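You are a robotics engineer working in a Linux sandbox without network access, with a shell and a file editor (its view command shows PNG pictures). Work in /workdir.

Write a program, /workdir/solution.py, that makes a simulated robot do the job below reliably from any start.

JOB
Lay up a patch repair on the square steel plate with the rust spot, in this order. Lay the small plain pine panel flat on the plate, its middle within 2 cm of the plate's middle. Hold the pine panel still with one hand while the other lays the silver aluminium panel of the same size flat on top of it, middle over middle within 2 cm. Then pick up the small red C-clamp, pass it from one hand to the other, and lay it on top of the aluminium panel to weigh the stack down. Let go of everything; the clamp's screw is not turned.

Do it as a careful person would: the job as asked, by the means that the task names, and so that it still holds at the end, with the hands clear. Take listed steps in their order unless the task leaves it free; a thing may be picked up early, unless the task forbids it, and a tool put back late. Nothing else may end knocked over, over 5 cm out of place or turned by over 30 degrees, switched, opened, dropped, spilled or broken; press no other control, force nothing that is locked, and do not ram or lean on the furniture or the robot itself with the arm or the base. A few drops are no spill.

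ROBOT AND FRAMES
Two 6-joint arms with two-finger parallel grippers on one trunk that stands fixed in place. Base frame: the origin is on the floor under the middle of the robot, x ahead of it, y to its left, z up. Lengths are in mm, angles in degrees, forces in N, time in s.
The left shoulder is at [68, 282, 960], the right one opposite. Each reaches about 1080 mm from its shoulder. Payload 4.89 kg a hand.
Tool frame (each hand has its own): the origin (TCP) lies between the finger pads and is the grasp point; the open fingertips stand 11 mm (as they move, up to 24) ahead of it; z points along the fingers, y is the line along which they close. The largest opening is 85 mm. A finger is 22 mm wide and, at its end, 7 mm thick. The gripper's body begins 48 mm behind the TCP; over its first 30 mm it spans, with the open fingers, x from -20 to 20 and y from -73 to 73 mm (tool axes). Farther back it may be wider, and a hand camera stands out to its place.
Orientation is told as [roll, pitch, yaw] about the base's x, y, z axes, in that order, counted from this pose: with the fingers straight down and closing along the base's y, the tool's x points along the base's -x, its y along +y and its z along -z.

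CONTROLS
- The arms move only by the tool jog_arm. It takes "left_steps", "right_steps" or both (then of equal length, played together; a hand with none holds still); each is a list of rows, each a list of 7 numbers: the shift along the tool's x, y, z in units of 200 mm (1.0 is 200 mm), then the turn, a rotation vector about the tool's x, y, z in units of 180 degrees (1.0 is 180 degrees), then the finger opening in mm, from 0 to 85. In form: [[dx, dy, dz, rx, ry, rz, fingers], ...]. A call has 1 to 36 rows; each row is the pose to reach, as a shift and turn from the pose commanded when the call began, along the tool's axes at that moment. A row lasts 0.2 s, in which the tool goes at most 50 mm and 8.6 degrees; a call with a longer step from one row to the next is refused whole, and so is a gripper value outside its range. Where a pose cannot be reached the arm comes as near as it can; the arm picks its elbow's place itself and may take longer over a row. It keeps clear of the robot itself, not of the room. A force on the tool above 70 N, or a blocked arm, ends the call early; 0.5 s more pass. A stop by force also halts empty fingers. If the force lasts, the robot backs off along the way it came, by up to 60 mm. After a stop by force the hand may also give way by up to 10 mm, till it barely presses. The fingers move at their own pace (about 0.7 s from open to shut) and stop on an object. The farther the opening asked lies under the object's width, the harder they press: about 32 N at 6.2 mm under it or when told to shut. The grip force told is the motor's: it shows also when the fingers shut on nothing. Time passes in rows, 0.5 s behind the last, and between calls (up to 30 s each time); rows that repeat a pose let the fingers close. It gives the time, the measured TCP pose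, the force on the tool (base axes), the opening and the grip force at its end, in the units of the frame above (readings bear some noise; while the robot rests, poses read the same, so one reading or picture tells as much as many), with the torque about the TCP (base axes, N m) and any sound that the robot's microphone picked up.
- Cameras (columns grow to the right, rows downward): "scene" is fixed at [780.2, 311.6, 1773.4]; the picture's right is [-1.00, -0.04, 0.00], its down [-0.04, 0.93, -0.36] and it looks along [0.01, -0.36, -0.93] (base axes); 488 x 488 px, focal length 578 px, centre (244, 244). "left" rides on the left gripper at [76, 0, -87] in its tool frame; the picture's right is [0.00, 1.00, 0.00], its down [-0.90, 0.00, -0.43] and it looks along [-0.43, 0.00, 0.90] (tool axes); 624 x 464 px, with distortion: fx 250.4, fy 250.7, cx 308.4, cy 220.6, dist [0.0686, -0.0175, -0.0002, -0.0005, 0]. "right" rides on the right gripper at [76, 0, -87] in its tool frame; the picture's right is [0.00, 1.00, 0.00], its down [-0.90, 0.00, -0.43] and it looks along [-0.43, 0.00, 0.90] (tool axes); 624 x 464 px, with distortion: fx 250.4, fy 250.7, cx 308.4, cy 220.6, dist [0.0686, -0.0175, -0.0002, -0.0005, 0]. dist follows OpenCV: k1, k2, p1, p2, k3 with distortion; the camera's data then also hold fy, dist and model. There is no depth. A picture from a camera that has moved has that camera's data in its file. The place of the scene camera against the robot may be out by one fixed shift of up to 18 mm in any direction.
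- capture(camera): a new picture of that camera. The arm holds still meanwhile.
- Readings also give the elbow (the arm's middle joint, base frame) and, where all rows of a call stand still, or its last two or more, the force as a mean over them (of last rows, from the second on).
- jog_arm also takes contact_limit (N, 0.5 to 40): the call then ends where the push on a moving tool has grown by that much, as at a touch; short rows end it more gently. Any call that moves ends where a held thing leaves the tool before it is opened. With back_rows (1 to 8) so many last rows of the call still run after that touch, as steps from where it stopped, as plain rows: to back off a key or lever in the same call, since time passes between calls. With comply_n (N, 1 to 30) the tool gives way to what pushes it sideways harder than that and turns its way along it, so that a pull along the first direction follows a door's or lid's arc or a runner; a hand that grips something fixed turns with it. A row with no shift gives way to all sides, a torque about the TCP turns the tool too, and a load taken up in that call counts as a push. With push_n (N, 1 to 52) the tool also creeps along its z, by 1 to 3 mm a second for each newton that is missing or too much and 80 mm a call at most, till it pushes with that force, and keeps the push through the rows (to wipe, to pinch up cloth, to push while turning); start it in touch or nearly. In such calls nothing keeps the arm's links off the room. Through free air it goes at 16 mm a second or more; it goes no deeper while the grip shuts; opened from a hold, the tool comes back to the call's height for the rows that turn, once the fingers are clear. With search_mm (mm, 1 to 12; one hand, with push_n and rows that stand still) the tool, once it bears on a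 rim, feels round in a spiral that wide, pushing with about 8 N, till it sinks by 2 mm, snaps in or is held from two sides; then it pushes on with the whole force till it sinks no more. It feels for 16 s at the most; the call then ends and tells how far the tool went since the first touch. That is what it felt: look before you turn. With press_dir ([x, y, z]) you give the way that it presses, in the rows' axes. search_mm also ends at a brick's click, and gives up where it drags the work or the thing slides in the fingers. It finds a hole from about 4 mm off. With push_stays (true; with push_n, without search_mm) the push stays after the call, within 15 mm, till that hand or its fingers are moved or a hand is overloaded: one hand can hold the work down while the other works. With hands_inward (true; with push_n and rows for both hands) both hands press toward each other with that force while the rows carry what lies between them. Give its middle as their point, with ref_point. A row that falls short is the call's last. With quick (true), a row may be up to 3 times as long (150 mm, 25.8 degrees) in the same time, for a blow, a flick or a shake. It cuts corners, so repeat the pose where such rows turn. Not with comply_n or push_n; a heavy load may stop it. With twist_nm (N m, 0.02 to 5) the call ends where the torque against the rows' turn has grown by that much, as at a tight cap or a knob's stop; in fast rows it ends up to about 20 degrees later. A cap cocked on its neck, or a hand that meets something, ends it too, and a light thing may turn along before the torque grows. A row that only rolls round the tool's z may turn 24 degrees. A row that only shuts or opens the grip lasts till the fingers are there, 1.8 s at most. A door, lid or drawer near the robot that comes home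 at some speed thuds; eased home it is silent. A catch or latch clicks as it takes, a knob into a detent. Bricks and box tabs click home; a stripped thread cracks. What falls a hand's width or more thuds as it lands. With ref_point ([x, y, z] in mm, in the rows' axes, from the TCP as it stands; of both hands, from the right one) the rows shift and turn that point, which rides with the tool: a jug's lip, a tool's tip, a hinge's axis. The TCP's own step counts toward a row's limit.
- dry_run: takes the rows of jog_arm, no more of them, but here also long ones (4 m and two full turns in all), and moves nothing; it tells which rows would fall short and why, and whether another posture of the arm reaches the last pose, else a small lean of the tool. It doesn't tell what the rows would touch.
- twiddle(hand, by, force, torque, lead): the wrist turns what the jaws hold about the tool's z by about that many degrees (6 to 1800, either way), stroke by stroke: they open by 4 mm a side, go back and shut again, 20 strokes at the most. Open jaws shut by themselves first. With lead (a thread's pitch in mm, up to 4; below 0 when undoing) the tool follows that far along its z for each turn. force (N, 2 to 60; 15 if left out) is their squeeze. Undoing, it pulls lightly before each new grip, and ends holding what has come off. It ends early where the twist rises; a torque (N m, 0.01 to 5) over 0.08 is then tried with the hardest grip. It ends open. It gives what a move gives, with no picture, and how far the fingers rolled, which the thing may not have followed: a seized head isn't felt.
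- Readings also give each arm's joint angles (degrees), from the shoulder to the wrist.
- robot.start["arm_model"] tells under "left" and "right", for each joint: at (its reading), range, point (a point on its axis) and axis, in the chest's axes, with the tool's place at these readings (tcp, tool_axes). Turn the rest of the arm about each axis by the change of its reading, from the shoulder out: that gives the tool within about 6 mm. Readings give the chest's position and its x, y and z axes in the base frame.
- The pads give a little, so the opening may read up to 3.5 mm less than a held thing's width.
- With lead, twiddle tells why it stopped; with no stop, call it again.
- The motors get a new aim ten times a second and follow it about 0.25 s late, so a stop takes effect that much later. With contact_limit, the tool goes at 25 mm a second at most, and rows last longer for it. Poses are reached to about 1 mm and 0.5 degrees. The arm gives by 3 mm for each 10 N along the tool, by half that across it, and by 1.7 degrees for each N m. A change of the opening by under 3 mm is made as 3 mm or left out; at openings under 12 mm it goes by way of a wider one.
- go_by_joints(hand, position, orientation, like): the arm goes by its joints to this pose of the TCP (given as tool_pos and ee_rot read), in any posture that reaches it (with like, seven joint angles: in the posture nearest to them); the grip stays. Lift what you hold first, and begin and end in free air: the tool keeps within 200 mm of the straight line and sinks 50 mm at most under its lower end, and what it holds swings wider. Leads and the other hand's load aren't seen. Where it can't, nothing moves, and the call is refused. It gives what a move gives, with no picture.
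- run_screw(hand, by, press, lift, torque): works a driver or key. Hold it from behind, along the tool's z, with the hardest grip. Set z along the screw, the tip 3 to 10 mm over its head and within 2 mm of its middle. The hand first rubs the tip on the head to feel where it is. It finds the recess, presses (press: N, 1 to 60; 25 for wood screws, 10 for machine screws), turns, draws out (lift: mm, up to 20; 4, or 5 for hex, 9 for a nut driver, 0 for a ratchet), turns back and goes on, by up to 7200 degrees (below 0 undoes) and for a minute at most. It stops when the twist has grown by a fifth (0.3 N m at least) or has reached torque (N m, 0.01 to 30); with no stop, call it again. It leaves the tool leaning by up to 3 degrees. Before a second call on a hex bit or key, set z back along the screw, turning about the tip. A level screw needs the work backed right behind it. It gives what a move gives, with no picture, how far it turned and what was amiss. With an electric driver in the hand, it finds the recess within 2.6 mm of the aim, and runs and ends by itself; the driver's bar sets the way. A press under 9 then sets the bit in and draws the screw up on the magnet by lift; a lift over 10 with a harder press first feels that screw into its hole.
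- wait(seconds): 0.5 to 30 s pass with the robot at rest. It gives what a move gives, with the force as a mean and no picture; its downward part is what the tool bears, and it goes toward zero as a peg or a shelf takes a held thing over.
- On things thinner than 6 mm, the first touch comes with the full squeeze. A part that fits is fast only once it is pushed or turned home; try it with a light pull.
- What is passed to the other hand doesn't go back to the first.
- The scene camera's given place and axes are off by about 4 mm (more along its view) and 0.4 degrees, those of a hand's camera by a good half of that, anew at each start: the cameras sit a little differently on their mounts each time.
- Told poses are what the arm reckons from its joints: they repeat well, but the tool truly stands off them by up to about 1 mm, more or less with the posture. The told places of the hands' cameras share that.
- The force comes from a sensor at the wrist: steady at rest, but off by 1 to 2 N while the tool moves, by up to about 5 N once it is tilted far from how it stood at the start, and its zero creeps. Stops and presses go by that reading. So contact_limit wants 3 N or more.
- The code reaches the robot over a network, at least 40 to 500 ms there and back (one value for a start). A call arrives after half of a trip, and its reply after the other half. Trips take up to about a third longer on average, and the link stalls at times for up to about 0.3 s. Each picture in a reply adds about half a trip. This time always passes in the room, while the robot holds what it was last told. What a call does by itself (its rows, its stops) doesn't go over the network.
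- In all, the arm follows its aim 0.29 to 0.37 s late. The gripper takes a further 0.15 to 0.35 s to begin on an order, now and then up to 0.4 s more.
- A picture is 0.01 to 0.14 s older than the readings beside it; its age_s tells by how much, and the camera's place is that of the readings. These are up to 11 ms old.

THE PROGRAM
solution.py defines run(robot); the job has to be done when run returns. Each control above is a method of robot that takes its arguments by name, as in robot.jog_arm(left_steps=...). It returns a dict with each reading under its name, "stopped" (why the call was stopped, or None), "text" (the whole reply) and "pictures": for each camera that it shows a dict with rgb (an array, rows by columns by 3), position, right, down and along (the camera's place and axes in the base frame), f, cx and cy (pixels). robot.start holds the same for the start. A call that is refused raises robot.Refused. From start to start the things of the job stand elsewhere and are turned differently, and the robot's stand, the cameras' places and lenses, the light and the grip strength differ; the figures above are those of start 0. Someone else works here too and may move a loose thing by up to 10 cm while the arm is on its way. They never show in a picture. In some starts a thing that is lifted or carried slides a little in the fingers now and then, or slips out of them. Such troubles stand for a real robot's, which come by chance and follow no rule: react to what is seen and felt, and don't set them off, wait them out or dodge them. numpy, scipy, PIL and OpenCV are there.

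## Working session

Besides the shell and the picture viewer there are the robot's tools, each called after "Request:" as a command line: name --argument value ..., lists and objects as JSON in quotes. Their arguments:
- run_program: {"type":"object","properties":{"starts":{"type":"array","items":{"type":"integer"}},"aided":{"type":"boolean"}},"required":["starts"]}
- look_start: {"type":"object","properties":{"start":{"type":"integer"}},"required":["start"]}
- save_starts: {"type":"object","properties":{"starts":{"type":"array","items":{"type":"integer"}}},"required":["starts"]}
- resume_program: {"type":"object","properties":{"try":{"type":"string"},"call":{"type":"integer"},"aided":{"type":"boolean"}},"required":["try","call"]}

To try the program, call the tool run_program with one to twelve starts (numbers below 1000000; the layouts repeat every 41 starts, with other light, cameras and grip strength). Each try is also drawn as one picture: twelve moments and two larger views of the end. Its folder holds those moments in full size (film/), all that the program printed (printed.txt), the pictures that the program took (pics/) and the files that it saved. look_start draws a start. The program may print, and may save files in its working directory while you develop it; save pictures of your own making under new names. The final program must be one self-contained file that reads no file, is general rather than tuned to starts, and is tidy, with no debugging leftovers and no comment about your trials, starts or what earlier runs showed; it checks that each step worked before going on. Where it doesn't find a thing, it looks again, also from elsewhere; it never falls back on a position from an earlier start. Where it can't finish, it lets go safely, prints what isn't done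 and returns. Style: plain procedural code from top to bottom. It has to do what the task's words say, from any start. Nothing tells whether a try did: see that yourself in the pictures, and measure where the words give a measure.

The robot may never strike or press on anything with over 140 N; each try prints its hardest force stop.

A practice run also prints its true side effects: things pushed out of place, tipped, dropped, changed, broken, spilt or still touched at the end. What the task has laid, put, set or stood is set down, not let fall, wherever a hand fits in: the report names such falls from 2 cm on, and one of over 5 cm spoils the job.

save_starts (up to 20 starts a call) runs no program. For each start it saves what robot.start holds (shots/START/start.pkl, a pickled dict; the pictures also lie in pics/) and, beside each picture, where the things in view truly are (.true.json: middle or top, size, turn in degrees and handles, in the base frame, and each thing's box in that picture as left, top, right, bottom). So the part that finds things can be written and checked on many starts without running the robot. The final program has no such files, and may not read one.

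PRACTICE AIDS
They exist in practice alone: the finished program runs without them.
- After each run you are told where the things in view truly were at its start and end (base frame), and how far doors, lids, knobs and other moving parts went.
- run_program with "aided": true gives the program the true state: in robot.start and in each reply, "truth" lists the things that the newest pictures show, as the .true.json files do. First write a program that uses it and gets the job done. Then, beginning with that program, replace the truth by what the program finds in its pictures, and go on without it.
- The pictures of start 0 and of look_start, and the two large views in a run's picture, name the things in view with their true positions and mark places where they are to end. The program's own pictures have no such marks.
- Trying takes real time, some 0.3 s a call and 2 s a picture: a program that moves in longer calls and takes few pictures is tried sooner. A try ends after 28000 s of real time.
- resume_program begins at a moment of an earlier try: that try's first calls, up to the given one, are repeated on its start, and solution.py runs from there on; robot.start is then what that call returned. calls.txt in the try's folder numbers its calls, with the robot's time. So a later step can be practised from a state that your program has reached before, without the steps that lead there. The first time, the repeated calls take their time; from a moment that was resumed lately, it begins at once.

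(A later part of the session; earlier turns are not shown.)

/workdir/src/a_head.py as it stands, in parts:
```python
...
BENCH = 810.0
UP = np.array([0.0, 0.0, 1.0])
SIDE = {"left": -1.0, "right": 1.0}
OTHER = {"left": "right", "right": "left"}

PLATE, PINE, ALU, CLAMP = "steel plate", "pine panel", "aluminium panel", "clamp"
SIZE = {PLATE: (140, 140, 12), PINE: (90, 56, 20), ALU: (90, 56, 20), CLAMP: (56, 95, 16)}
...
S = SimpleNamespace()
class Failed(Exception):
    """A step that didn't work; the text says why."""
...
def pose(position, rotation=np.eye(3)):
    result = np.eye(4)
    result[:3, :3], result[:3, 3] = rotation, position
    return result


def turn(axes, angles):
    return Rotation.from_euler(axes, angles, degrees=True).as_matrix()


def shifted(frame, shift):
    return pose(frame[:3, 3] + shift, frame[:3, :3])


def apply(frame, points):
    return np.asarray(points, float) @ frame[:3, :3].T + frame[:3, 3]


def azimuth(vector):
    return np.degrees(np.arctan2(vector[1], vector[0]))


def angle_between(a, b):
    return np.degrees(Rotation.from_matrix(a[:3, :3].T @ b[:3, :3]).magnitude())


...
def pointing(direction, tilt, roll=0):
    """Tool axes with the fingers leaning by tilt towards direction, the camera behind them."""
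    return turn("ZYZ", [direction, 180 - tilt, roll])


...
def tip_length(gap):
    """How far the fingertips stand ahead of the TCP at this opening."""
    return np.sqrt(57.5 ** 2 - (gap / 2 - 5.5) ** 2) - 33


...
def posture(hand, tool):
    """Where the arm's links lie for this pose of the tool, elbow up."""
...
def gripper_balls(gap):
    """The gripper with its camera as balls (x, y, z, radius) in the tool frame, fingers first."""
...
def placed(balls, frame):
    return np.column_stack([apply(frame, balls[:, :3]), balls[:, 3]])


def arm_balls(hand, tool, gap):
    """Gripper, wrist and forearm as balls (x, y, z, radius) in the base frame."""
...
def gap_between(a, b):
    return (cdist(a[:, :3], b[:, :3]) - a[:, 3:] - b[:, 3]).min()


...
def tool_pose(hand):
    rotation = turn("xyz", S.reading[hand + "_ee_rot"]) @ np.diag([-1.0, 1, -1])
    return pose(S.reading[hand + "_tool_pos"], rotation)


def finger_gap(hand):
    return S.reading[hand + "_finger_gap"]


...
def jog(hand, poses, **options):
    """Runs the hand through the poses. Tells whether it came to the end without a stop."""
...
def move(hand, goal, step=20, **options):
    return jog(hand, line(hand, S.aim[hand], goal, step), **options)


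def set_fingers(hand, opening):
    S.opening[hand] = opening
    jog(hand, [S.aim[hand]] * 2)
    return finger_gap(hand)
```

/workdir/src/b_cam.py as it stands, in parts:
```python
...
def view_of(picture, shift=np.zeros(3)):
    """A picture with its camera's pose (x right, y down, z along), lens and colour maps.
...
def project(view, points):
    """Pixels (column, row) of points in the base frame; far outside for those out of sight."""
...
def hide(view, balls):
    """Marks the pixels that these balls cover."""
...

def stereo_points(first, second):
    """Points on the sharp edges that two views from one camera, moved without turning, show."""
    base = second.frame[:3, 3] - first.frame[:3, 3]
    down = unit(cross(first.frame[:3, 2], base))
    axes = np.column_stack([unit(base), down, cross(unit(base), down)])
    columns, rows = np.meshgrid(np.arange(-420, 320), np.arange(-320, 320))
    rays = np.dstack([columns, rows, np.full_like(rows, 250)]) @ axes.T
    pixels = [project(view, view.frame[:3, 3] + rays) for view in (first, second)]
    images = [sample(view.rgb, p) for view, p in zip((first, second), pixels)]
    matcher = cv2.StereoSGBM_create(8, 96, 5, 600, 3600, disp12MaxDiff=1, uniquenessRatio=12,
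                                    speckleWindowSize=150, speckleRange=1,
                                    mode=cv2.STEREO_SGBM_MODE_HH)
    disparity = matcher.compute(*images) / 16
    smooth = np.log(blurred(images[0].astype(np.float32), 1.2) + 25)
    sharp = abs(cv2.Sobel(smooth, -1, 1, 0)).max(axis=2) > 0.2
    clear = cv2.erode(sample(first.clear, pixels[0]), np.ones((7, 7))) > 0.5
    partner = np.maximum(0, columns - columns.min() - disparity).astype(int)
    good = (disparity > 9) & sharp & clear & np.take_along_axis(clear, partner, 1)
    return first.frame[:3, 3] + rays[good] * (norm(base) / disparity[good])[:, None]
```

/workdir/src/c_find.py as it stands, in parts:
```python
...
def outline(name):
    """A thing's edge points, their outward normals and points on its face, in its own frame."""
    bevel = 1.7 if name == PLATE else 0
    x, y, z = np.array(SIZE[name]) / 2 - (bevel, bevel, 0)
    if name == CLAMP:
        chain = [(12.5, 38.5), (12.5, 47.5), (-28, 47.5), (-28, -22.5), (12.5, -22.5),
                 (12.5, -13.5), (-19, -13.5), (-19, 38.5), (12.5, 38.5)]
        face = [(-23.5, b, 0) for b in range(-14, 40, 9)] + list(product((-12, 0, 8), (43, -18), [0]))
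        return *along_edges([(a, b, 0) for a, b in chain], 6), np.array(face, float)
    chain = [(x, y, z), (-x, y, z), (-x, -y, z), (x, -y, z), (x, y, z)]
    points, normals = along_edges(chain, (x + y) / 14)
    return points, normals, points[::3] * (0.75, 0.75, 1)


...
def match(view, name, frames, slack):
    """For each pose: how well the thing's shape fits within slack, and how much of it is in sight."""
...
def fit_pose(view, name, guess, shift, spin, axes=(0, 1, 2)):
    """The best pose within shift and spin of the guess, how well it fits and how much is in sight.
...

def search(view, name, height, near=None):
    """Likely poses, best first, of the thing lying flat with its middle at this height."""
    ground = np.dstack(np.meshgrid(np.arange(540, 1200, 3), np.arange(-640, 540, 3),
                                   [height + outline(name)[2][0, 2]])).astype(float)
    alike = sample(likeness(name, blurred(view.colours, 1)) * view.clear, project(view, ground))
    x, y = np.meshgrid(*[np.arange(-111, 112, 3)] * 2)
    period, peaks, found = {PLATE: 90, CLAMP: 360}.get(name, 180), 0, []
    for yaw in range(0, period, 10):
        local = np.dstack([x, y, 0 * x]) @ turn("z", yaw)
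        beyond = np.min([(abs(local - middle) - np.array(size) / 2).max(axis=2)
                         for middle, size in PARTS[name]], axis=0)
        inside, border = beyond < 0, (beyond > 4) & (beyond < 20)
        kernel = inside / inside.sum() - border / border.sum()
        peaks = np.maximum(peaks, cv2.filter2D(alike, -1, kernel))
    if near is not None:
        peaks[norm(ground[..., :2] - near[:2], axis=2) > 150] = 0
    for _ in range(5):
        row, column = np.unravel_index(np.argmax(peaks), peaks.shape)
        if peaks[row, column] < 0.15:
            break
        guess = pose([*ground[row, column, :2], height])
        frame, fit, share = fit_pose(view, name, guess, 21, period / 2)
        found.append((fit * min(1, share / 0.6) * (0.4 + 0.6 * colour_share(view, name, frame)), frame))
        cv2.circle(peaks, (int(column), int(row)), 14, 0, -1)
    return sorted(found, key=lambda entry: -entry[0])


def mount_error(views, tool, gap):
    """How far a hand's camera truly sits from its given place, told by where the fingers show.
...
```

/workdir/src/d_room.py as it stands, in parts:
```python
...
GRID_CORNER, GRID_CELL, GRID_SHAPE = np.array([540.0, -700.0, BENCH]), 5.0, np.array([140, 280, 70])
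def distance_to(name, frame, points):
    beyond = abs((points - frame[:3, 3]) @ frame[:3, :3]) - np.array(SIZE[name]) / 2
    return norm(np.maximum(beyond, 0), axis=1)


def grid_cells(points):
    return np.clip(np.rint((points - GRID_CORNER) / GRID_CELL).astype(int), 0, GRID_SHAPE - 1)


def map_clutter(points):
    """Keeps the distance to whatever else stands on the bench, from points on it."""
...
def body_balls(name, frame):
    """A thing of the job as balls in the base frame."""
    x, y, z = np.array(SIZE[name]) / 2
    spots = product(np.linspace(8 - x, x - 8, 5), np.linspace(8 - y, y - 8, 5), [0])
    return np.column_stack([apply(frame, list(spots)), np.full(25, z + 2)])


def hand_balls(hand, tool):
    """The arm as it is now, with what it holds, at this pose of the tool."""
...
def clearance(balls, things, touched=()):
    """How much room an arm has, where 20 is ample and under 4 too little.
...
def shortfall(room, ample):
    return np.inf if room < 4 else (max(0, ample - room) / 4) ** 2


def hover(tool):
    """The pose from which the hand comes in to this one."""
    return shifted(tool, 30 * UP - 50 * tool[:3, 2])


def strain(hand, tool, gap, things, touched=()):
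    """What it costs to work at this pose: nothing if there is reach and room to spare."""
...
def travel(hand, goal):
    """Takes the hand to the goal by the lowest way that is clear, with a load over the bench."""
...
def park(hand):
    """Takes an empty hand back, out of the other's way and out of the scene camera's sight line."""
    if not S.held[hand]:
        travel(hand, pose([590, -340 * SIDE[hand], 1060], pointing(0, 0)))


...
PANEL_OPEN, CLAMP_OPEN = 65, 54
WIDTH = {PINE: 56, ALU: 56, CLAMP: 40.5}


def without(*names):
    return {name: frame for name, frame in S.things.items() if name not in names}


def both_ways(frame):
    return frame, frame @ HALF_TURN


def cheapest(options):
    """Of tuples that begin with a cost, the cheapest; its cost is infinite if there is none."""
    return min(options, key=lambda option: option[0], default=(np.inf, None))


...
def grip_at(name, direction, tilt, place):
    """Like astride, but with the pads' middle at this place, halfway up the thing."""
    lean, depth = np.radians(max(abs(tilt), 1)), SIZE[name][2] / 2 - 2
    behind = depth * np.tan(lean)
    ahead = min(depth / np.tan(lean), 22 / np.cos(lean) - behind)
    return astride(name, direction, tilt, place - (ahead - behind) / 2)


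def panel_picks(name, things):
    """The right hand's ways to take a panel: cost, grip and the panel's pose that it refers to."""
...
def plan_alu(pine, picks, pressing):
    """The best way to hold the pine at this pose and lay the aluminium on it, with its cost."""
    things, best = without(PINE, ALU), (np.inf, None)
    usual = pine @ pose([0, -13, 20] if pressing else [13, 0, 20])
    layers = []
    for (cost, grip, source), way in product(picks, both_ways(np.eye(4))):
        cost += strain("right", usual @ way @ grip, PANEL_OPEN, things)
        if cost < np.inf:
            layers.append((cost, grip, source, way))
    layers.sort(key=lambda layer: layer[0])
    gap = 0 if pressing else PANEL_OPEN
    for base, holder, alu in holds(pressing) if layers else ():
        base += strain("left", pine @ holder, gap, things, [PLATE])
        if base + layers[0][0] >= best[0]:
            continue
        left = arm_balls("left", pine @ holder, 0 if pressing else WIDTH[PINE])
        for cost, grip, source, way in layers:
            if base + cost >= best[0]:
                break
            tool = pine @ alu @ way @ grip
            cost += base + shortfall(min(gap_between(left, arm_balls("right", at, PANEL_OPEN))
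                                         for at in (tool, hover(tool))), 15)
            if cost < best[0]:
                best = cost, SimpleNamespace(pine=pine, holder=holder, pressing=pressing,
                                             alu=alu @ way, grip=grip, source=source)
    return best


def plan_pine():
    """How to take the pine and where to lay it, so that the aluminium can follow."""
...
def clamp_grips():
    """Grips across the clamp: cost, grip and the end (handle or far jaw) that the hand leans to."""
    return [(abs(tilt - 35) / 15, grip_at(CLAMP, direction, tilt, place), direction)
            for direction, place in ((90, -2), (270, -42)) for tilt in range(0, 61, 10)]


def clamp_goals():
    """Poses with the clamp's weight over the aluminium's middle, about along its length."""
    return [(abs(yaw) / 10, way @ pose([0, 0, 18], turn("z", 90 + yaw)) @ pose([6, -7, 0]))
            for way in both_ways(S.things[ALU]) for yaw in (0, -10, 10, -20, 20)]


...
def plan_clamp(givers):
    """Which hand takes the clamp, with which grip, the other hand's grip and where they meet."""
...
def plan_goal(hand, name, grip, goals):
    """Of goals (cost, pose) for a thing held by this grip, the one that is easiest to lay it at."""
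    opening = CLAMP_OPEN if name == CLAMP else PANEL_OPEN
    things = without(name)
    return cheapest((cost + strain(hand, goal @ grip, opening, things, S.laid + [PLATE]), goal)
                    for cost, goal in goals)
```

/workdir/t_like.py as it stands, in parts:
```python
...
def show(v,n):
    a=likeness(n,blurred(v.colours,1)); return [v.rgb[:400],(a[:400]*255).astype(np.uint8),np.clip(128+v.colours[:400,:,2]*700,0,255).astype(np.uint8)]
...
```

```bash
cd /workdir && cat > src/e_look.py <<'E'


# ---------------------------------------------------------------- looking

SURE = {PLATE: 0.46, PINE: 0.62, ALU: 0.62, CLAMP: 0.44}


def snap(camera):
    picture = S.robot.capture(camera=camera)["pictures"][camera]
    if camera == "scene":
        return view_of(picture)
    return view_of(picture, tool_pose(camera)[:3, :3] @ S.mount[camera])


def carried(hand):
    return tool_pose(hand) @ inv(S.held[hand][1])


def mask(view, name, position):
    """Marks what may stand between the camera and a thing at this position."""
    view.clear[:], eye = 1, view.frame[:3, 3]
    others = without(name)
    for hand in SIDE:
        balls = arm_balls(hand, tool_pose(hand), finger_gap(hand))
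        hide(view, balls[norm(balls[:, :3] - eye, axis=1) < norm(position - eye) + 30])
        if S.held[hand] and S.held[hand][0] != name:
            others[S.held[hand][0]] = carried(hand)
    for other, frame in others.items():
        if frame[2, 3] > position[2] + 8:
            hide_box(view, frame, SIZE[other])


def confirm(view, name, guess, shift, spin):
    """The thing's pose if the view shows it near the guess, else None."""
    mask(view, name, guess[:3, 3])
    frame, fit, share = fit_pose(view, name, guess, shift, spin)
    return frame if share > 0.2 and fit > SURE[name] * min(1, 0.4 + 0.7 * share) else None


def top_under(name, position):
    """The height of the surface that the thing would rest on at this place."""
    below = [(other, S.things[other]) for other in ORDER[:ORDER.index(name)] if other in S.things]
    return max([BENCH] + [frame[2, 3] + SIZE[other][2] / 2 for other, frame in below
                          if distance_to(other, frame, np.array([[*position[:2], frame[2, 3]]])) < 1])


def candidates(view, name):
    """Likely poses, best first, of the thing lying on the bench or on another thing."""
    half, found = SIZE[name][2] / 2, []
    mask(view, name, np.array([800, 0, BENCH + 999]))
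    for top in {top_under(name, frame[:3, 3]) for frame in S.things.values()} | {BENCH}:
        found += [(quality, frame) for quality, frame in search(view, name, top + half)
                  if quality > SURE[name] / 2 and abs(top_under(name, frame[:3, 3]) - top) < 3
                  and all(norm(frame[:3, 3] - at[:3, 3]) > 14 for at in without(name).values())]
    return [frame for _, frame in sorted(found, key=lambda entry: -entry[0])]


def look(position):
    """A close view of this place from the empty hand that gets there best."""
    options = []
    for hand, direction, tilt in product(SIDE, (0, -25, 25, -50, 50), (0, 15, 30, 45)):
        rotation = pointing(direction, tilt)
        tool = pose(position - rotation @ (55, 0, 165), rotation)
        arm = posture(hand, tool)
        if arm.reachable and arm.stretch < 795 and not S.held[hand]:
            cost = shortfall(clearance(arm_balls(hand, tool, 85), S.things), 35)
            cost += tilt / 15 + abs(direction) / 40 + SIDE[hand] * (position[1] - 50) / 150
            options.append((cost + norm(tool[:3, 3] - S.aim[hand][:3, 3]) / 400, (hand, tool)))
    cost, choice = cheapest(options)
    if cost == np.inf:
        return None
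    hand, tool = choice
    park(OTHER[hand])
    S.opening[hand] = 85
    travel(hand, tool)
    return snap(hand)


def guesses(name):
    """Where to look for a thing: where it was, where the scene camera shows it, all over."""
    if name in S.things:
        yield S.things[name]
    for hand in SIDE:
        park(hand)
    yield from candidates(snap("scene"), name)[:3]
    for y, x in product((0, -220, 220, -440), (760, 960)):
        yield pose([x, y, BENCH + SIZE[name][2] / 2])


def locate(name):
    """Finds the thing and measures its pose from close by."""
    for guess in guesses(name):
        for _ in range(2):
            view = look(guess[:3, 3])
            if view is None:
                break
            frame = confirm(view, name, guess, 24, 12)
            if frame is not None:
                S.things[name] = frame
                return
            found = candidates(view, name)
            if not found:
                break
            guess = found[0]
    raise Failed(f"the {name} is not to be found")


def survey():
    """Checks where the hands' cameras sit and maps what stands on the bench."""
    points = []
    for hand, y in (("left", 130), ("right", -250)):
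        leaning = pose([730, y, 1070], pointing(0, 22))
        tools = (pose([666, 40 if hand == "left" else -200, 983], pointing(0, 0)),
                 shifted(leaning, (-34, 0, -37)), leaning, shifted(leaning, (0, 50, 0)))
        park(OTHER[hand])
        views = []
        for tool in tools:
            travel(hand, tool)
            views.append(snap(hand))
            hide(views[-1], placed(gripper_balls(85), tool))
        S.mount[hand] = mount_error(views[:1], tools[0], finger_gap(hand))
        points += [stereo_points(views[2], other) for other in (views[1], views[3])]
    return np.vstack(points)
E
cat > src/f_job.py <<'E'


# ---------------------------------------------------------------- handling

def back_out(hand):
    move(hand, hover(S.aim[hand]), 12)


def come_in(hand, tool, slack):
    """Moves in from the hover, feeling its way; backs out if it is stopped more than slack short."""
    move(hand, hover(tool))
    move(hand, tool, 5, contact_limit=6)
    if norm(tool_pose(hand)[:3, 3] - tool[:3, 3]) > slack:
        back_out(hand)
        raise Failed(f"something was in the {hand} hand's way")


def sighted(hand, name, frame):
    """The thing's pose as the hand's camera shows it now, near where it should be."""
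    frame = confirm(snap(hand), name, frame, 12, 9)
    if frame is None:
        raise Failed(f"the {name} is not where it was")
    return frame


def let_go(hand, opening):
    S.held[hand] = None
    set_fingers(hand, opening)
    back_out(hand)


def close_on(hand, name, grip):
    if abs(set_fingers(hand, width(name, grip) - 10) - width(name, grip)) > 4:
        let_go(hand, opening_for(name, grip))
        raise Failed(f"the {hand} hand didn't get hold of the {name}")


def take_hold(hand, name, frame, grip):
    """Grips a thing that lies at about this pose, and gives the pose that it has in the fingers."""
    S.opening[hand] = opening_for(name, grip)
    travel(hand, hover(frame @ grip))
    frame = S.things[name] = sighted(hand, name, frame)
    come_in(hand, frame @ grip, 10)
    seen = confirm(snap(hand), name, frame, 6, 4)
    if seen is None or norm(seen[:3, 3] - frame[:3, 3]) > 6:
        back_out(hand)
        raise Failed(f"the {name} moved as the hand came")
    close_on(hand, name, grip)
    return frame


def check_load(hand):
    """Makes sure that the hand still has its load; if not, it is looked for below the hand."""
    name, grip = S.held[hand]
    if abs(finger_gap(hand) - width(name, grip)) > 5:
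        frame = carried(hand)
        height = top_under(name, frame[:3, 3]) + SIZE[name][2] / 2
        S.things[name] = pose([*frame[:2, 3], height], turn("z", azimuth(frame[:3, 0])))
        let_go(hand, opening_for(name, grip))
        raise Failed(f"the {name} slipped out of the {hand} hand")


def pick(hand, name, frame, grip):
    park(OTHER[hand])
    frame = take_hold(hand, name, frame, grip)
    S.held[hand] = name, inv(frame) @ tool_pose(hand)
    del S.things[name]
    move(hand, shifted(S.aim[hand], 40 * UP), 10)
    check_load(hand)


def check_seat(hand, view):
    """Measures how the load sits in the fingers now; it can slide and turn between the pads."""
    check_load(hand)
    name, grip = S.held[hand]
    closing = int(np.argmax(abs(grip[:3, 1])))
    frame = carried(hand)
    mask(view, name, frame[:3, 3])
    seen, fit, _ = fit_pose(view, name, frame, 14, 15, (1 - closing, 2, closing))
    if fit > 1.15 * match(view, name, frame[None], 1)[0][0] + 0.03:
        S.held[hand] = name, inv(seen) @ tool_pose(hand)


def lay(hand, goal, support=None):
    """Lays the load down at the goal, which follows the support as the hand's camera shows it."""
    name, grip = S.held[hand]
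    travel(hand, hover(goal @ grip))
    view = snap(hand)
    check_seat(hand, view)
    if support:
        seen = confirm(view, support, S.things[support], 12, 9)
        if seen is None:
            raise Failed(f"the {support} is not where it was")
        goal = seen @ inv(S.things[support]) @ goal
        S.things[support] = seen
    tool = goal @ S.held[hand][1]
    come_in(hand, shifted(tool, 8 * UP), 8)
    touched = not move(hand, shifted(tool, -5 * UP), 1, contact_limit=4)
    check_load(hand)
    if not touched:
        back_out(hand)
        raise Failed(f"the {name} met nothing to rest on")
    S.things[name] = goal
    let_go(hand, opening_for(name, grip))


def free_place(hand, avoid=()):
    """The best pose on a free part of the bench for the hand's load, clear of these balls."""
    name, grip = S.held[hand]
    now, goals = carried(hand), []
    for x, y, spin in product((800, 850), range(-480, 321, 40), (0, -45, 45, -90, 90)):
        goal = pose([x, y, BENCH + SIZE[name][2] / 2], turn("z", azimuth(now[:3, 0]) + spin))
        body = body_balls(name, goal)
        room = min([S.clutter[tuple(grid_cells(body[:, :3]).T)].min()]
                   + [distance_to(other, at, body[:, :3]).min() for other, at in S.things.items()])
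        cost = shortfall(room / 2 - 10, 25) + abs(spin) / 30 + norm(goal[:3, 3] - now[:3, 3]) / 100
        for balls in avoid if cost < np.inf else ():
            cost += shortfall(gap_between(hand_balls(hand, hover(goal @ grip)), balls) / 3, 30)
        goals.append((cost, goal))
    cost, goal = plan_goal(hand, name, grip, [entry for entry in goals if entry[0] < np.inf])
    if cost == np.inf:
        raise Failed(f"there is no free place for the {name}")
    return goal


def bring_nearer(name):
    """Lays a thing that can't be taken in the right way where there is more room round it."""
    grips = [grip_at(name, direction, tilt, 0) for direction in (0, 180) for tilt in range(0, 61, 10)]
    if name == CLAMP:
        grips += [grip for _, grip, _ in clamp_grips()]
    frame = S.things[name]
    cost, choice = cheapest((strain(hand, frame @ grip, opening_for(name, grip), S.things, [name])
                             + 2 * grip[2, 2], (hand, grip)) for hand in SIDE for grip in grips)
    if cost == np.inf:
        raise Failed(f"the {name} is out of reach")
    hand, grip = choice
    pick(hand, name, frame, grip)
    lay(hand, free_place(hand, [body_balls(name, frame)]))


# ---------------------------------------------------------------- the job

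def lay_pine():
    cost, plan = plan_pine()
    if cost == np.inf:
        return bring_nearer(min((PINE, ALU), key=lambda name: len(panel_picks(name, S.things))))
    source, grip, goal = plan
    pick("right", PINE, source, grip)
    lay("right", goal, PLATE)
    S.laid.append(PINE)


def press_on(frame, holder):
    """Presses the left hand's shut fingers on the pine, and gives the pine's pose."""
    S.opening["left"] = 0
    travel("left", hover(frame @ holder))
    frame = S.things[PINE] = sighted("left", PINE, frame)
    tool = frame @ holder
    come_in("left", shifted(tool, 5 * UP), 3)
    if move("left", shifted(tool, -8 * UP), 1, contact_limit=4):
        back_out("left")
        raise Failed("the left hand missed the pine panel")
    down = [float(part) for part in -tool[2, :3]]
    jog("left", [S.aim["left"]] * 4, push_n=8, press_dir=down, push_stays=True)
    return frame


def lay_aluminium():
    picks = panel_picks(ALU, S.things)
    cost, plan = cheapest(plan_alu(pine, picks, pressing)
                          for pine in both_ways(S.things[PINE]) for pressing in (False, True))
    if cost == np.inf:
        S.laid.clear()
        raise Failed("both hands can't get at the pine panel as it lies")
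    pick("right", ALU, plan.source, plan.grip)
    holder = plan.pine @ plan.holder
    waiting = free_place("right", [arm_balls("left", at, 65) for at in (holder, hover(holder))])
    travel("right", hover(waiting @ plan.grip))
    if plan.pressing:
        pine = press_on(plan.pine, plan.holder)
    else:
        pine = take_hold("left", PINE, plan.pine, plan.holder)
    try:
        lay("right", pine @ plan.alu)
    finally:
        if S.held["right"]:
            move("right", shifted(S.aim["right"], (0, -40, 20)))
        else:
            park("right")
        let_go("left", 0 if plan.pressing else opening_for(PINE, plan.holder))
    S.laid.append(ALU)


def pass_clamp(givers):
    """One hand picks the clamp up and passes it to the other, which is named in the answer."""
    cost, plan = plan_clamp(givers)
    if cost > 15 and not S.moved_clamp:
        S.moved_clamp = True
        bring_nearer(CLAMP)
        locate(CLAMP)
        cost, plan = plan_clamp(givers)
    if cost == np.inf:
        S.moved_clamp = False
        raise Failed("there is no way to pass the clamp from where it lies")
    giver, grip, second, meeting = plan
    taker = OTHER[giver]
    pick(giver, CLAMP, S.things[CLAMP], grip)
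    travel(giver, meeting @ grip)
    check_seat(giver, snap(giver))
    S.opening[taker] = opening_for(CLAMP, second)
    travel(taker, hover(carried(giver) @ second))
    view = snap(taker)
    check_load(giver)
    frame = confirm(view, CLAMP, carried(giver), 8, 6)
    if frame is None:
        raise Failed("the clamp is not where it should be in the fingers")
    come_in(taker, frame @ second, 4)
    close_on(taker, CLAMP, second)
    S.held[taker], S.taker = (CLAMP, inv(frame) @ tool_pose(taker)), taker
    let_go(giver, opening_for(CLAMP, grip))
    park(giver)
    check_load(taker)


def lay_clamp():
    retakes = [(cost + strain(S.taker, S.things[CLAMP] @ grip, CLAMP_OPEN, S.things, [CLAMP])
                + plan_goal(S.taker, CLAMP, grip, clamp_goals())[0], grip)
               for cost, grip, _ in clamp_grips() if S.taker]
    cost, grip = cheapest(retakes)
    if cost < np.inf:
        pick(S.taker, CLAMP, S.things[CLAMP], grip)
    else:
        pass_clamp([OTHER[S.taker]] if S.taker else list(SIDE))
    cost, goal = plan_goal(S.taker, CLAMP, S.held[S.taker][1], clamp_goals())
    if cost == np.inf:
        raise Failed("the clamp can't be laid on the stack with this grip")
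    lay(S.taker, goal, ALU)
    S.laid.append(CLAMP)


def take_stock(names):
    """Measures these things anew, and counts as laid only what lies well on the one below."""
    for name in names:
        locate(name)
    for count, name in enumerate(S.laid):
        below = ORDER[count]
        off = S.things[name][:3, 3] - S.things[below][:3, 3]
        resting = abs(off[2] - (SIZE[name][2] + SIZE[below][2]) / 2) < 5
        if not resting or norm(off[:2]) > (24 if name == CLAMP else 18):
            print(f"The {name} doesn't lie well on the {below}.")
            del S.laid[count:]


def empty_hands():
    """Lays whatever is still held on a free part of the bench."""
    for hand in SIDE:
        if S.held[hand]:
            check_load(hand)
            park(OTHER[hand])
            lay(hand, free_place(hand))


def run(robot):
    S.robot, S.reading = robot, robot.start
    S.shoulder = {hand: np.add(robot.start["chest position"], robot.start["arm_model"][hand]["point"][0])
                  for hand in SIDE}
    S.aim = {hand: tool_pose(hand) for hand in SIDE}
    S.opening, S.held = dict.fromkeys(SIDE, 85), dict.fromkeys(SIDE)
    S.mount = dict.fromkeys(SIDE, np.zeros(3))
    S.things, S.laid, S.taker, S.moved_clamp = {}, [], None, False
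    S.clutter = np.full(GRID_SHAPE, 999, np.float32)

    points = survey()
    map_clutter(points)
    for hand in SIDE:
        park(hand)
    scene = snap("scene")
    for name in ORDER:
        for frame in candidates(scene, name)[:1]:
            S.things[name] = frame
    doubtful = ORDER
    for _ in range(14):
        try:
            empty_hands()
            take_stock(doubtful)
            map_clutter(points)
            if len(S.laid) == 3:
                break
            (lay_pine, lay_aluminium, lay_clamp)[len(S.laid)]()
            doubtful = S.laid[:-3:-1] or ORDER
        except (Failed, robot.Refused) as trouble:
            print(f"Trying again: {trouble}.")
            doubtful = ORDER
    for hand in SIDE:
        park(hand)
    for name in ORDER[1 + len(S.laid):]:
        print(f"Not done: the {name} isn't laid.")
E
python3 - <<'E'
import re
p='/workdir/src/a_head.py'; s=open(p).read()
s=s.replace('''PLATE, PINE, ALU, CLAMP = "steel plate", "pine panel", "aluminium panel", "clamp"''','''ORDER = PLATE, PINE, ALU, CLAMP = "steel plate", "pine panel", "aluminium panel", "clamp"''')
open(p,'w').write(s)
p='/workdir/src/b_cam.py'; s=open(p).read()
s=s.replace('''def stereo_points(''','''def hide_box(view, frame, size):
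    corners = np.array(list(product((-1, 0, 1), repeat=3))) * (np.array(size) / 2 + 1)
    cv2.fillConvexPoly(view.clear, cv2.convexHull(project(view, apply(frame, corners))).astype(int), 0)


def stereo_points(''')
open(p,'w').write(s)
p='/workdir/src/d_room.py'; s=open(p).read()
s=s.replace('''WIDTH = {PINE: 56, ALU: 56, CLAMP: 40.5}
''','''

def width(name, grip):
    """How wide the thing is between the fingers."""
    if name != CLAMP:
        return 56
    return 40.5 if abs(grip[0, 1]) > 0.7 else 70


def opening_for(name, grip):
    return width(name, grip) + (13.5 if name == CLAMP else 9)
''')
s=s.replace('''    if name == CLAMP:
        tip[0] = -7.75
    return pose(tip - tip_length(WIDTH[name]) * rotation[:, 2], rotation)''','''    if name == CLAMP:
        tip += (-7.75, 0, 0) if direction % 180 else (-13, 12.5, 0)
    return pose(tip - tip_length(width(name, rotation)) * rotation[:, 2], rotation)''')
s=s.replace("0 if pressing else WIDTH[PINE])","0 if pressing else SIZE[PINE][1])")
s=s.replace('''    opening = CLAMP_OPEN if name == CLAMP else PANEL_OPEN
    things = without(name)
''','''    things, opening = without(name), opening_for(name, grip)
''')
open(p,'w').write(s)
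p='/workdir/src/c_find.py'; s=open(p).read()
s=s.replace("def search(view, name, height, near=None):","def search(view, name, height):")
s=s.replace('''    if near is not None:
        peaks[norm(ground[..., :2] - near[:2], axis=2) > 150] = 0
''','')
open(p,'w').write(s)
E
cat > dev_hooks.py <<'E'


# ---- dev hooks
import pickle, time, traceback
np.set_printoptions(precision=1, suppress=True, linewidth=170)
_N = {'hitch plate': PLATE, 'pine cleat': PINE, 'aluminium spacer': ALU, 'C-clamp': CLAMP}
_T, _LOG = {}, []
class _R:
    def __init__(s, r): s.r, s.start, s.Refused = r, r.start, r.Refused
    def __getattr__(s, k):
        def f(**a):
            out = getattr(s.r, k)(**a)
            if k == 'capture':
                _T.clear()
                for t in out.get('truth', []):
                    if t['name'] in _N: _T[_N[t['name']]] = t
                _LOG.append(dict(cam=a['camera'], pic=out['pictures'][a['camera']], truth=dict(_T), tools={h: tool_pose(h) for h in SIDE},
                                 gaps={h: finger_gap(h) for h in SIDE}, held=dict(S.held), things=dict(S.things), mount=dict(S.mount), laid=list(S.laid), calls=[]))
            elif out.get('stopped') and ('contact_limit' not in a or 'touch' not in str(out['stopped'])): print('   STOP', round(out['t']), str(out['stopped'])[:150])
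            if 'sound' in out.get('text', '').lower() or 'thud' in out.get('text', '').lower(): print('   SOUND', out['text'][-200:])
            return out
        return f
def _err(n, F):
    t = _T.get(n)
    if t is None: return ''
    p = {PLATE: 90, CLAMP: 360}.get(n, 180)
    return 'err %s yaw %.1f tilt %s/%.0f' % (F[:3, 3] - t['centre'], (azimuth(F[:3, 0]) - t['yaw'] + p / 2) % p - p / 2, t['tilt'], np.degrees(np.arccos(min(1, F[2, 2]))))
def _wrap(name, show):
    f = globals()[name]
    def g(*a, **k):
        t0 = time.process_time(); r = f(*a, **k); show(r, time.process_time() - t0, *a, **k); return r
    globals()[name] = g
def _desc(T): return '(az %d tilt %d at %s)' % (azimuth(T[:3, 2]) if T[2, 2] > -.999 else azimuth(-T[:3, 0]), np.degrees(np.arccos(-T[2, 2].clip(-1, 1))) * (-1 if T[2, 0] > .01 else 1), T[:3, 3].round())
def _fit(r, dt, view, name, guess, shift, spin, axes=(0, 1, 2)):
    if shift == 21: return
    _LOG[-1]['calls'].append((name, guess, shift, spin, axes))
    print('  #%d %s %s %s fit %.2f sh %.2f moved %.1f/%.1f' % (len(_LOG) - 1, _LOG[-1]['cam'], 'SEAT' if axes != (0, 1, 2) else 'fit%d' % shift, name[:5], r[1], r[2], norm(r[0][:3, 3] - guess[:3, 3]), angle_between(r[0], guess)), _err(name, r[0]),
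          ('| before %.2f %s' % (match(view, name, guess[None], 1)[0][0], _err(name, guess))) if axes != (0, 1, 2) else '')
_wrap('fit_pose', _fit)
for _n in ('plan_pine', 'plan_clamp'): _wrap(_n, lambda r, dt, *a, _n=_n: print(_n, 'cost %.1f %.0fs' % (r[0], dt)))
_wrap('mount_error', lambda r, dt, *a: print('mount', r))
_wrap('come_in', lambda r, dt, h, tool, s: print('  in', h, _desc(tool), 'off', tool_pose(h)[:3, 3] - tool[:3, 3], 't', round(S.reading['t'])))
_wrap('close_on', lambda r, dt, h, n, g: print('  closed', h, n[:5], finger_gap(h), S.reading[h + '_grasp_force'], np.array(S.reading[h + '_force'])))
_wrap('press_on', lambda r, dt, f, hd: print('  pressed', tool_pose('left')[:3, 3] - (r @ hd)[:3, 3], np.array(S.reading['left_force'])))
_lg = let_go
def let_go(h, o):
    if S.held[h] and S.held[h][0] in S.things: print('  release', h, carried(h)[:3, 3] - S.things[S.held[h][0]][:3, 3], np.array(S.reading[h + '_force']), 'other', np.array(S.reading[OTHER[h] + '_force']))
    _lg(h, o)
_run = run
def run(robot):
    try: _run(_R(robot))
    except Exception: print(traceback.format_exc()[-1500:])
    print('END t', round(S.reading['t']), 'cpu', round(time.process_time()), 'pics', len(_LOG))
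    pickle.dump(dict(log=_LOG, clutter=np.argwhere(S.clutter == 0).astype(np.int16)), open('log.pkl', 'wb'))
E
cat > build.sh <<'E'
#!/bin/bash
cd /workdir; cat src/*.py > solution.py; [ -n "$1" ] && cat dev_hooks.py >> solution.py
python3 -m pyflakes solution.py 2>/dev/null; python3 -c "import solution"; wc -l solution.py
E
chmod +x build.sh; ./build.sh dev
```

```text
1229 solution.py
```

Request:
run_program --starts '[1]' --aided true

```text
start 1: the program ran to its end; ended at 296 s after 166 calls; force stops 0; side effects: none; picture: runs/008_start1/film.png
truly, at the start (base frame, mm): pine cleat middle [826.0, -146.0, 820.0], turned 0.0 degrees; hitch plate middle [831.0, 3.0, 816.0], turned 58.0 degrees; aluminium spacer middle [929.0, -263.0, 820.0], turned 0.0 degrees; C-clamp middle [798.0, 263.0, 818.0], turned -161.0 degrees; pipe coupling middle [825.0, 380.0, 832.0], turned -107.0 degrees; screw assortment box middle [955.0, 174.0, 855.0], turned 8.0 degrees
truly, at the end (base frame, mm): pine cleat middle [832.0, 4.0, 832.0], turned 110.0 degrees; hitch plate middle [831.0, 3.0, 816.0], turned 58.0 degrees; aluminium spacer middle [929.0, -263.0, 820.0], turned 0.0 degrees; C-clamp middle [798.0, 263.0, 818.0], turned -161.0 degrees; pipe coupling middle [825.0, 380.0, 832.0], turned -107.0 degrees
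truly, parts that move: soldering station switch turns from 0 (shut) to 50 (open) degrees: -0 at the start, -0 to -0 on the way, -0 at the end; grinding wheel turns from 0 (shut) to 360 (open) degrees: 0 at the start, 0 to 0 on the way, 0 at the end; grey stone grinder switch turns from 0 (shut) to 50 (open) degrees: -0 at the start, -0 to -0 on the way, -0 at the end
oved 0.2/0.0 err [-0.5 -0.9  0. ] yaw -0.1 tilt 0/0 
  #43 right fit24 alumi fit 0.93 sh 1.00 moved 0.4/0.0 err [-0.2 -0.8  0. ] yaw 0.4 tilt 0/0 
  #44 left fit24 clamp fit 0.68 sh 1.00 moved 0.3/0.6 err [-0.6 -1.1  0. ] yaw -0.2 tilt 0/0 
Trying again: the right hand has no clear way.
  #45 right fit24 steel fit 0.65 sh 0.95 moved 0.3/0.0 err [-0.5 -1.1  0. ] yaw 0.1 tilt 0/0 
  #46 right fit24 pine  fit 0.82 sh 1.00 moved 0.2/0.3 err [-0.5 -0.7  0. ] yaw 0.3 tilt 0/0 
  #47 right fit24 alumi fit 0.93 sh 1.00 moved 0.5/0.0 err [ 0.2 -0.6  0. ] yaw 0.4 tilt 0/0 
  #48 left fit24 clamp fit 0.67 sh 1.00 moved 0.0/0.3 err [-0.6 -1.1  0. ] yaw -0.6 tilt 0/0 
Trying again: the right hand has no clear way.
  #49 right fit24 steel fit 0.64 sh 0.95 moved 0.3/0.0 err [-0.2 -1.1  0. ] yaw 0.1 tilt 0/0 
  #50 right fit24 pine  fit 0.82 sh 1.00 moved 0.2/0.3 err [-0.3 -0.6  0. ] yaw -0.1 tilt 0/0 
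  #51 right fit24 alumi fit 0.94 sh 1.00 moved 0.2/0.3 err [ 0.2 -0.8  0. ] yaw 0.0 tilt 0/0 
  #52 left fit24 clamp fit 0.68 sh 1.00 moved 0.3/0.0 err [-0.3 -1.3  0. ] yaw -0.6 tilt 0/0 
Trying again: the right hand has no clear way.
  #53 right fit24 steel fit 0.64 sh 0.95 moved 0.0/0.0 err [-0.2 -1.1  0. ] yaw 0.1 tilt 0/0 
  #54 right fit24 pine  fit 0.84 sh 1.00 moved 0.2/0.0 err [-0.2 -0.8  0. ] yaw -0.1 tilt 0/0 
  #55 right fit24 alumi fit 0.94 sh 1.00 moved 0.5/0.3 err [-0.2 -1.   0. ] yaw 0.4 tilt 0/0 
  #56 left fit24 clamp fit 0.68 sh 1.00 moved 0.0/0.0 err [-0.3 -1.3  0. ] yaw -0.6 tilt 0/0 
Trying again: the right hand has no clear way.
  #57 right fit24 steel fit 0.64 sh 0.95 moved 0.3/0.0 err [-0.5 -1.1  0. ] yaw 0.1 tilt 0/0 
  #58 right fit24 pine  fit 0.83 sh 1.00 moved 0.0/0.0 err [-0.2 -0.8  0. ] yaw -0.1 tilt 0/0 
  #59 right fit24 alumi fit 0.92 sh 1.00 moved 0.2/0.0 err [ 0. -1.  0.] yaw 0.4 tilt 0/0 
  #60 left fit24 clamp fit 0.67 sh 1.00 moved 0.2/0.3 err [-0.2 -1.5  0. ] yaw -0.9 tilt 0/0 
Trying again: the right hand has no clear way.
  #61 right fit24 steel fit 0.65 sh 0.95 moved 0.2/0.3 err [-0.3 -1.2  0. ] yaw 0.4 tilt 0/0 
  #62 right fit24 pine  fit 0.83 sh 1.00 moved 0.0/0.0 err [-0.2 -0.8  0. ] yaw -0.1 tilt 0/0 
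  #63 right fit24 alumi fit 0.92 sh 1.00 moved 0.0/0.0 err [ 0. -1.  0.] yaw 0.4 tilt 0/0 
  #64 left fit24 clamp fit 0.68 sh 1.00 moved 0.5/0.6 err [-0.6 -1.1  0. ] yaw -0.2 tilt 0/0 
Trying again: the right hand has no clear way.
Not done: the aluminium panel isn't laid.
Not done: the clamp isn't laid.
END t 296 cpu 28 pics 65
```

```bash
cd /workdir && head -30 runs/008_start1/printed.txt; head -c 1500 runs/008_start1/calls.txt
```

```text
mount [-2.1 -3.1  1.2]
mount [ 0.2 -1.9  4.2]
  #9 right fit24 steel fit 0.65 sh 0.95 moved 7.5/0.3 err [-0.4 -1.1  0. ] yaw 0.2 tilt 0/0 
  #10 right fit24 pine  fit 0.89 sh 1.00 moved 9.3/1.3 err [-0.3 -1.3  0. ] yaw 0.1 tilt 0/0 
  #11 right fit24 alumi fit 0.93 sh 1.00 moved 11.5/0.6 err [ 0.2 -1.3  0. ] yaw 0.4 tilt 0/0 
  #12 left fit24 clamp fit 0.68 sh 1.00 moved 4.3/0.6 err [-0.4 -1.5  0. ] yaw -0.2 tilt 0/0 
plan_pine cost 3.3 0s
  #13 right fit12 pine  fit 0.80 sh 1.00 moved 0.9/0.0 err [-0.4 -0.5  0. ] yaw 0.1 tilt 0/0 
  in right (az 0 tilt 9 at [ 823. -146.  834.]) off [-0.  -0.3  0.1] t 57
  #14 right fit6 pine  fit 0.72 sh 0.87 moved 0.3/0.2 err [-0.7 -0.5  0. ] yaw 0.3 tilt 0/0 
  closed right pine  56.0 37.0 [-0.2 -0.6  0.1]
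  #15 right SEAT pine  fit 0.78 sh 0.74 moved 2.9/0.2 err [-0.5  0.9 -2.1] yaw 0.0 tilt 0/0 | before 0.71 err [ 0.1 -1.   0. ] yaw 0.0 tilt 0/0
  #15 right fit12 steel fit 0.62 sh 0.62 moved 1.9/0.4 err [0.7 0.4 0. ] yaw -0.2 tilt 0/0 
  in right (az 108 tilt 10 at [833.   1. 854.]) off [-0.  -0.  -0.8] t 70
   STOP 73 stopped in row 12 (right hand): the force on the tool changed by as much as was asked; the commanded pose now lies on the row's line, as far along as 
  release right [0.2 0.3 0.2] [ 0.5 -0.1  0.3] other [-0.2  0.3  0. ]
  #16 right fit24 pine  fit 0.83 sh 1.00 moved 0.5/0.3 err [-0.4 -1.1  0. ] yaw -0.1 tilt 0/0 
Trying again: the right hand has no clear way.
  #17 right fit24 steel fit 0.65 sh 0.95 moved 1.7/0.3 err [-0.2 -1.1  0. ] yaw 0.1 tilt 0/0 
  #18 right fit24 pine  fit 0.83 sh 1.00 moved 0.3/0.0 err [-0.3 -0.8  0. ] yaw -0.1 tilt 0/0 
  #19 right fit24 alumi fit 0.93 sh 1.00 moved 0.2/0.3 err [ 0.2 -1.   0. ] yaw 0.0 tilt 0/0 
  #20 left fit24 clamp fit 0.67 sh 1.00 moved 0.2/0.3 err [-0.5 -1.3  0. ] yaw -0.6 tilt 0/0 
Trying again: the right hand has no clear way.
  #21 right fit24 steel fit 0.65 sh 0.95 moved 0.0/0.3 err [-0.2 -1.1  0. ] yaw 0.4 tilt 0/0 
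  #22 right fit24 pine  fit 0.82 sh 1.00 moved 0.2/0.0 err [-0.3 -0.6  0. ] yaw -0.1 tilt 0/0 
  #23 right fit24 alumi fit 0.93 sh 1.00 moved 0.2/0.3 err [ 0. -1.  0.] yaw 0.4 tilt 0/0 
  #24 left fit24 clamp fit 0.68 sh 1.00 moved 0.4/0.3 err [-0.1 -1.2  0. ] yaw -0.9 tilt 0/0 
Trying again: the right hand has no clear way.
  #25 right fit24 steel fit 0.65 sh 0.95 moved 0.3/0.0 err [-0.2 -1.4  0. ] yaw 0.4 tilt 0/0 
  #26 right fit24 pine  fit 0.83 sh 1.00 moved 0.3/0.0 err [-0.5 -0.9  0. ] yaw -0.1 tilt 0/0 
1 1.6 s jog_arm
2 4.1 s jog_arm
3 4.2 s capture
4 6.3 s jog_arm
5 6.3 s capture
6 7.7 s jog_arm
7 7.8 s capture
8 8.9 s jog_arm
9 9.0 s capture
10 12.0 s jog_arm
11 14.3 s jog_arm
12 14.4 s capture
13 16.4 s jog_arm
14 16.4 s capture
15 17.8 s jog_arm
16 17.9 s capture
17 19.1 s jog_arm
18 19.1 s capture
19 22.3 s jog_arm
20 22.4 s capture
21 34.0 s jog_arm
22 34.1 s capture
23 36.3 s jog_arm
24 36.4 s capture
25 38.6 s jog_arm
26 38.6 s capture
27 42.1 s jog_arm
28 45.0 s jog_arm
29 45.1 s capture
30 48.7 s jog_arm
31 52.3 s jog_arm
32 52.4 s capture
33 53.3 s jog_arm
34 57.2 s jog_arm
35 57.3 s capture
36 59.1 s jog_arm
37 60.8 s jog_arm
38 65.3 s jog_arm
39 65.4 s capture
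40 66.5 s jog_arm
41 70.4 s jog_arm
42 73.4 s jog_arm
43 74.7 s jog_arm
44 76.8 s jog_arm
45 81.4 s jog_arm
46 81.5 s capture
47 83.3 s jog_arm
48 83.3 s capture
49 84.6 s jog_arm
50 84.6 s capture
51 87.5 s jog_arm
52 87.5 s capture
53 90.8 s jog_arm
54 93.7 s jog_arm
55 93.8 s capture
56 97.3 s jog_arm
57 101.2 s jog_arm
58 101.2 s capture
59 102.5 s jog_arm
60 102.5 s capture
61 105.4 s jog_arm
62 105.4 s capture
63 108.7 s jog_arm
64 111.6 s jog_arm
65 111.7 s capture
66 115.2 s jog_arm
67 119.1 s jog_arm
68 119.1 s capture
69 120.4 s jog_arm
70 120.4 s capture
71 123.3 s jog_arm
72 123.3 s capture
73 126.7 s jog_arm
74 129.7 s jog_arm
75 129.7 s capture
76 133.4 s jog_arm
77 137.3 s jog_arm
78 137.4 s capture
79 138.6 s jog_arm
80 138.7 s capture
81 141.5 s jog_arm
82 141.6 s capture
83 144.8 s jog_a
```

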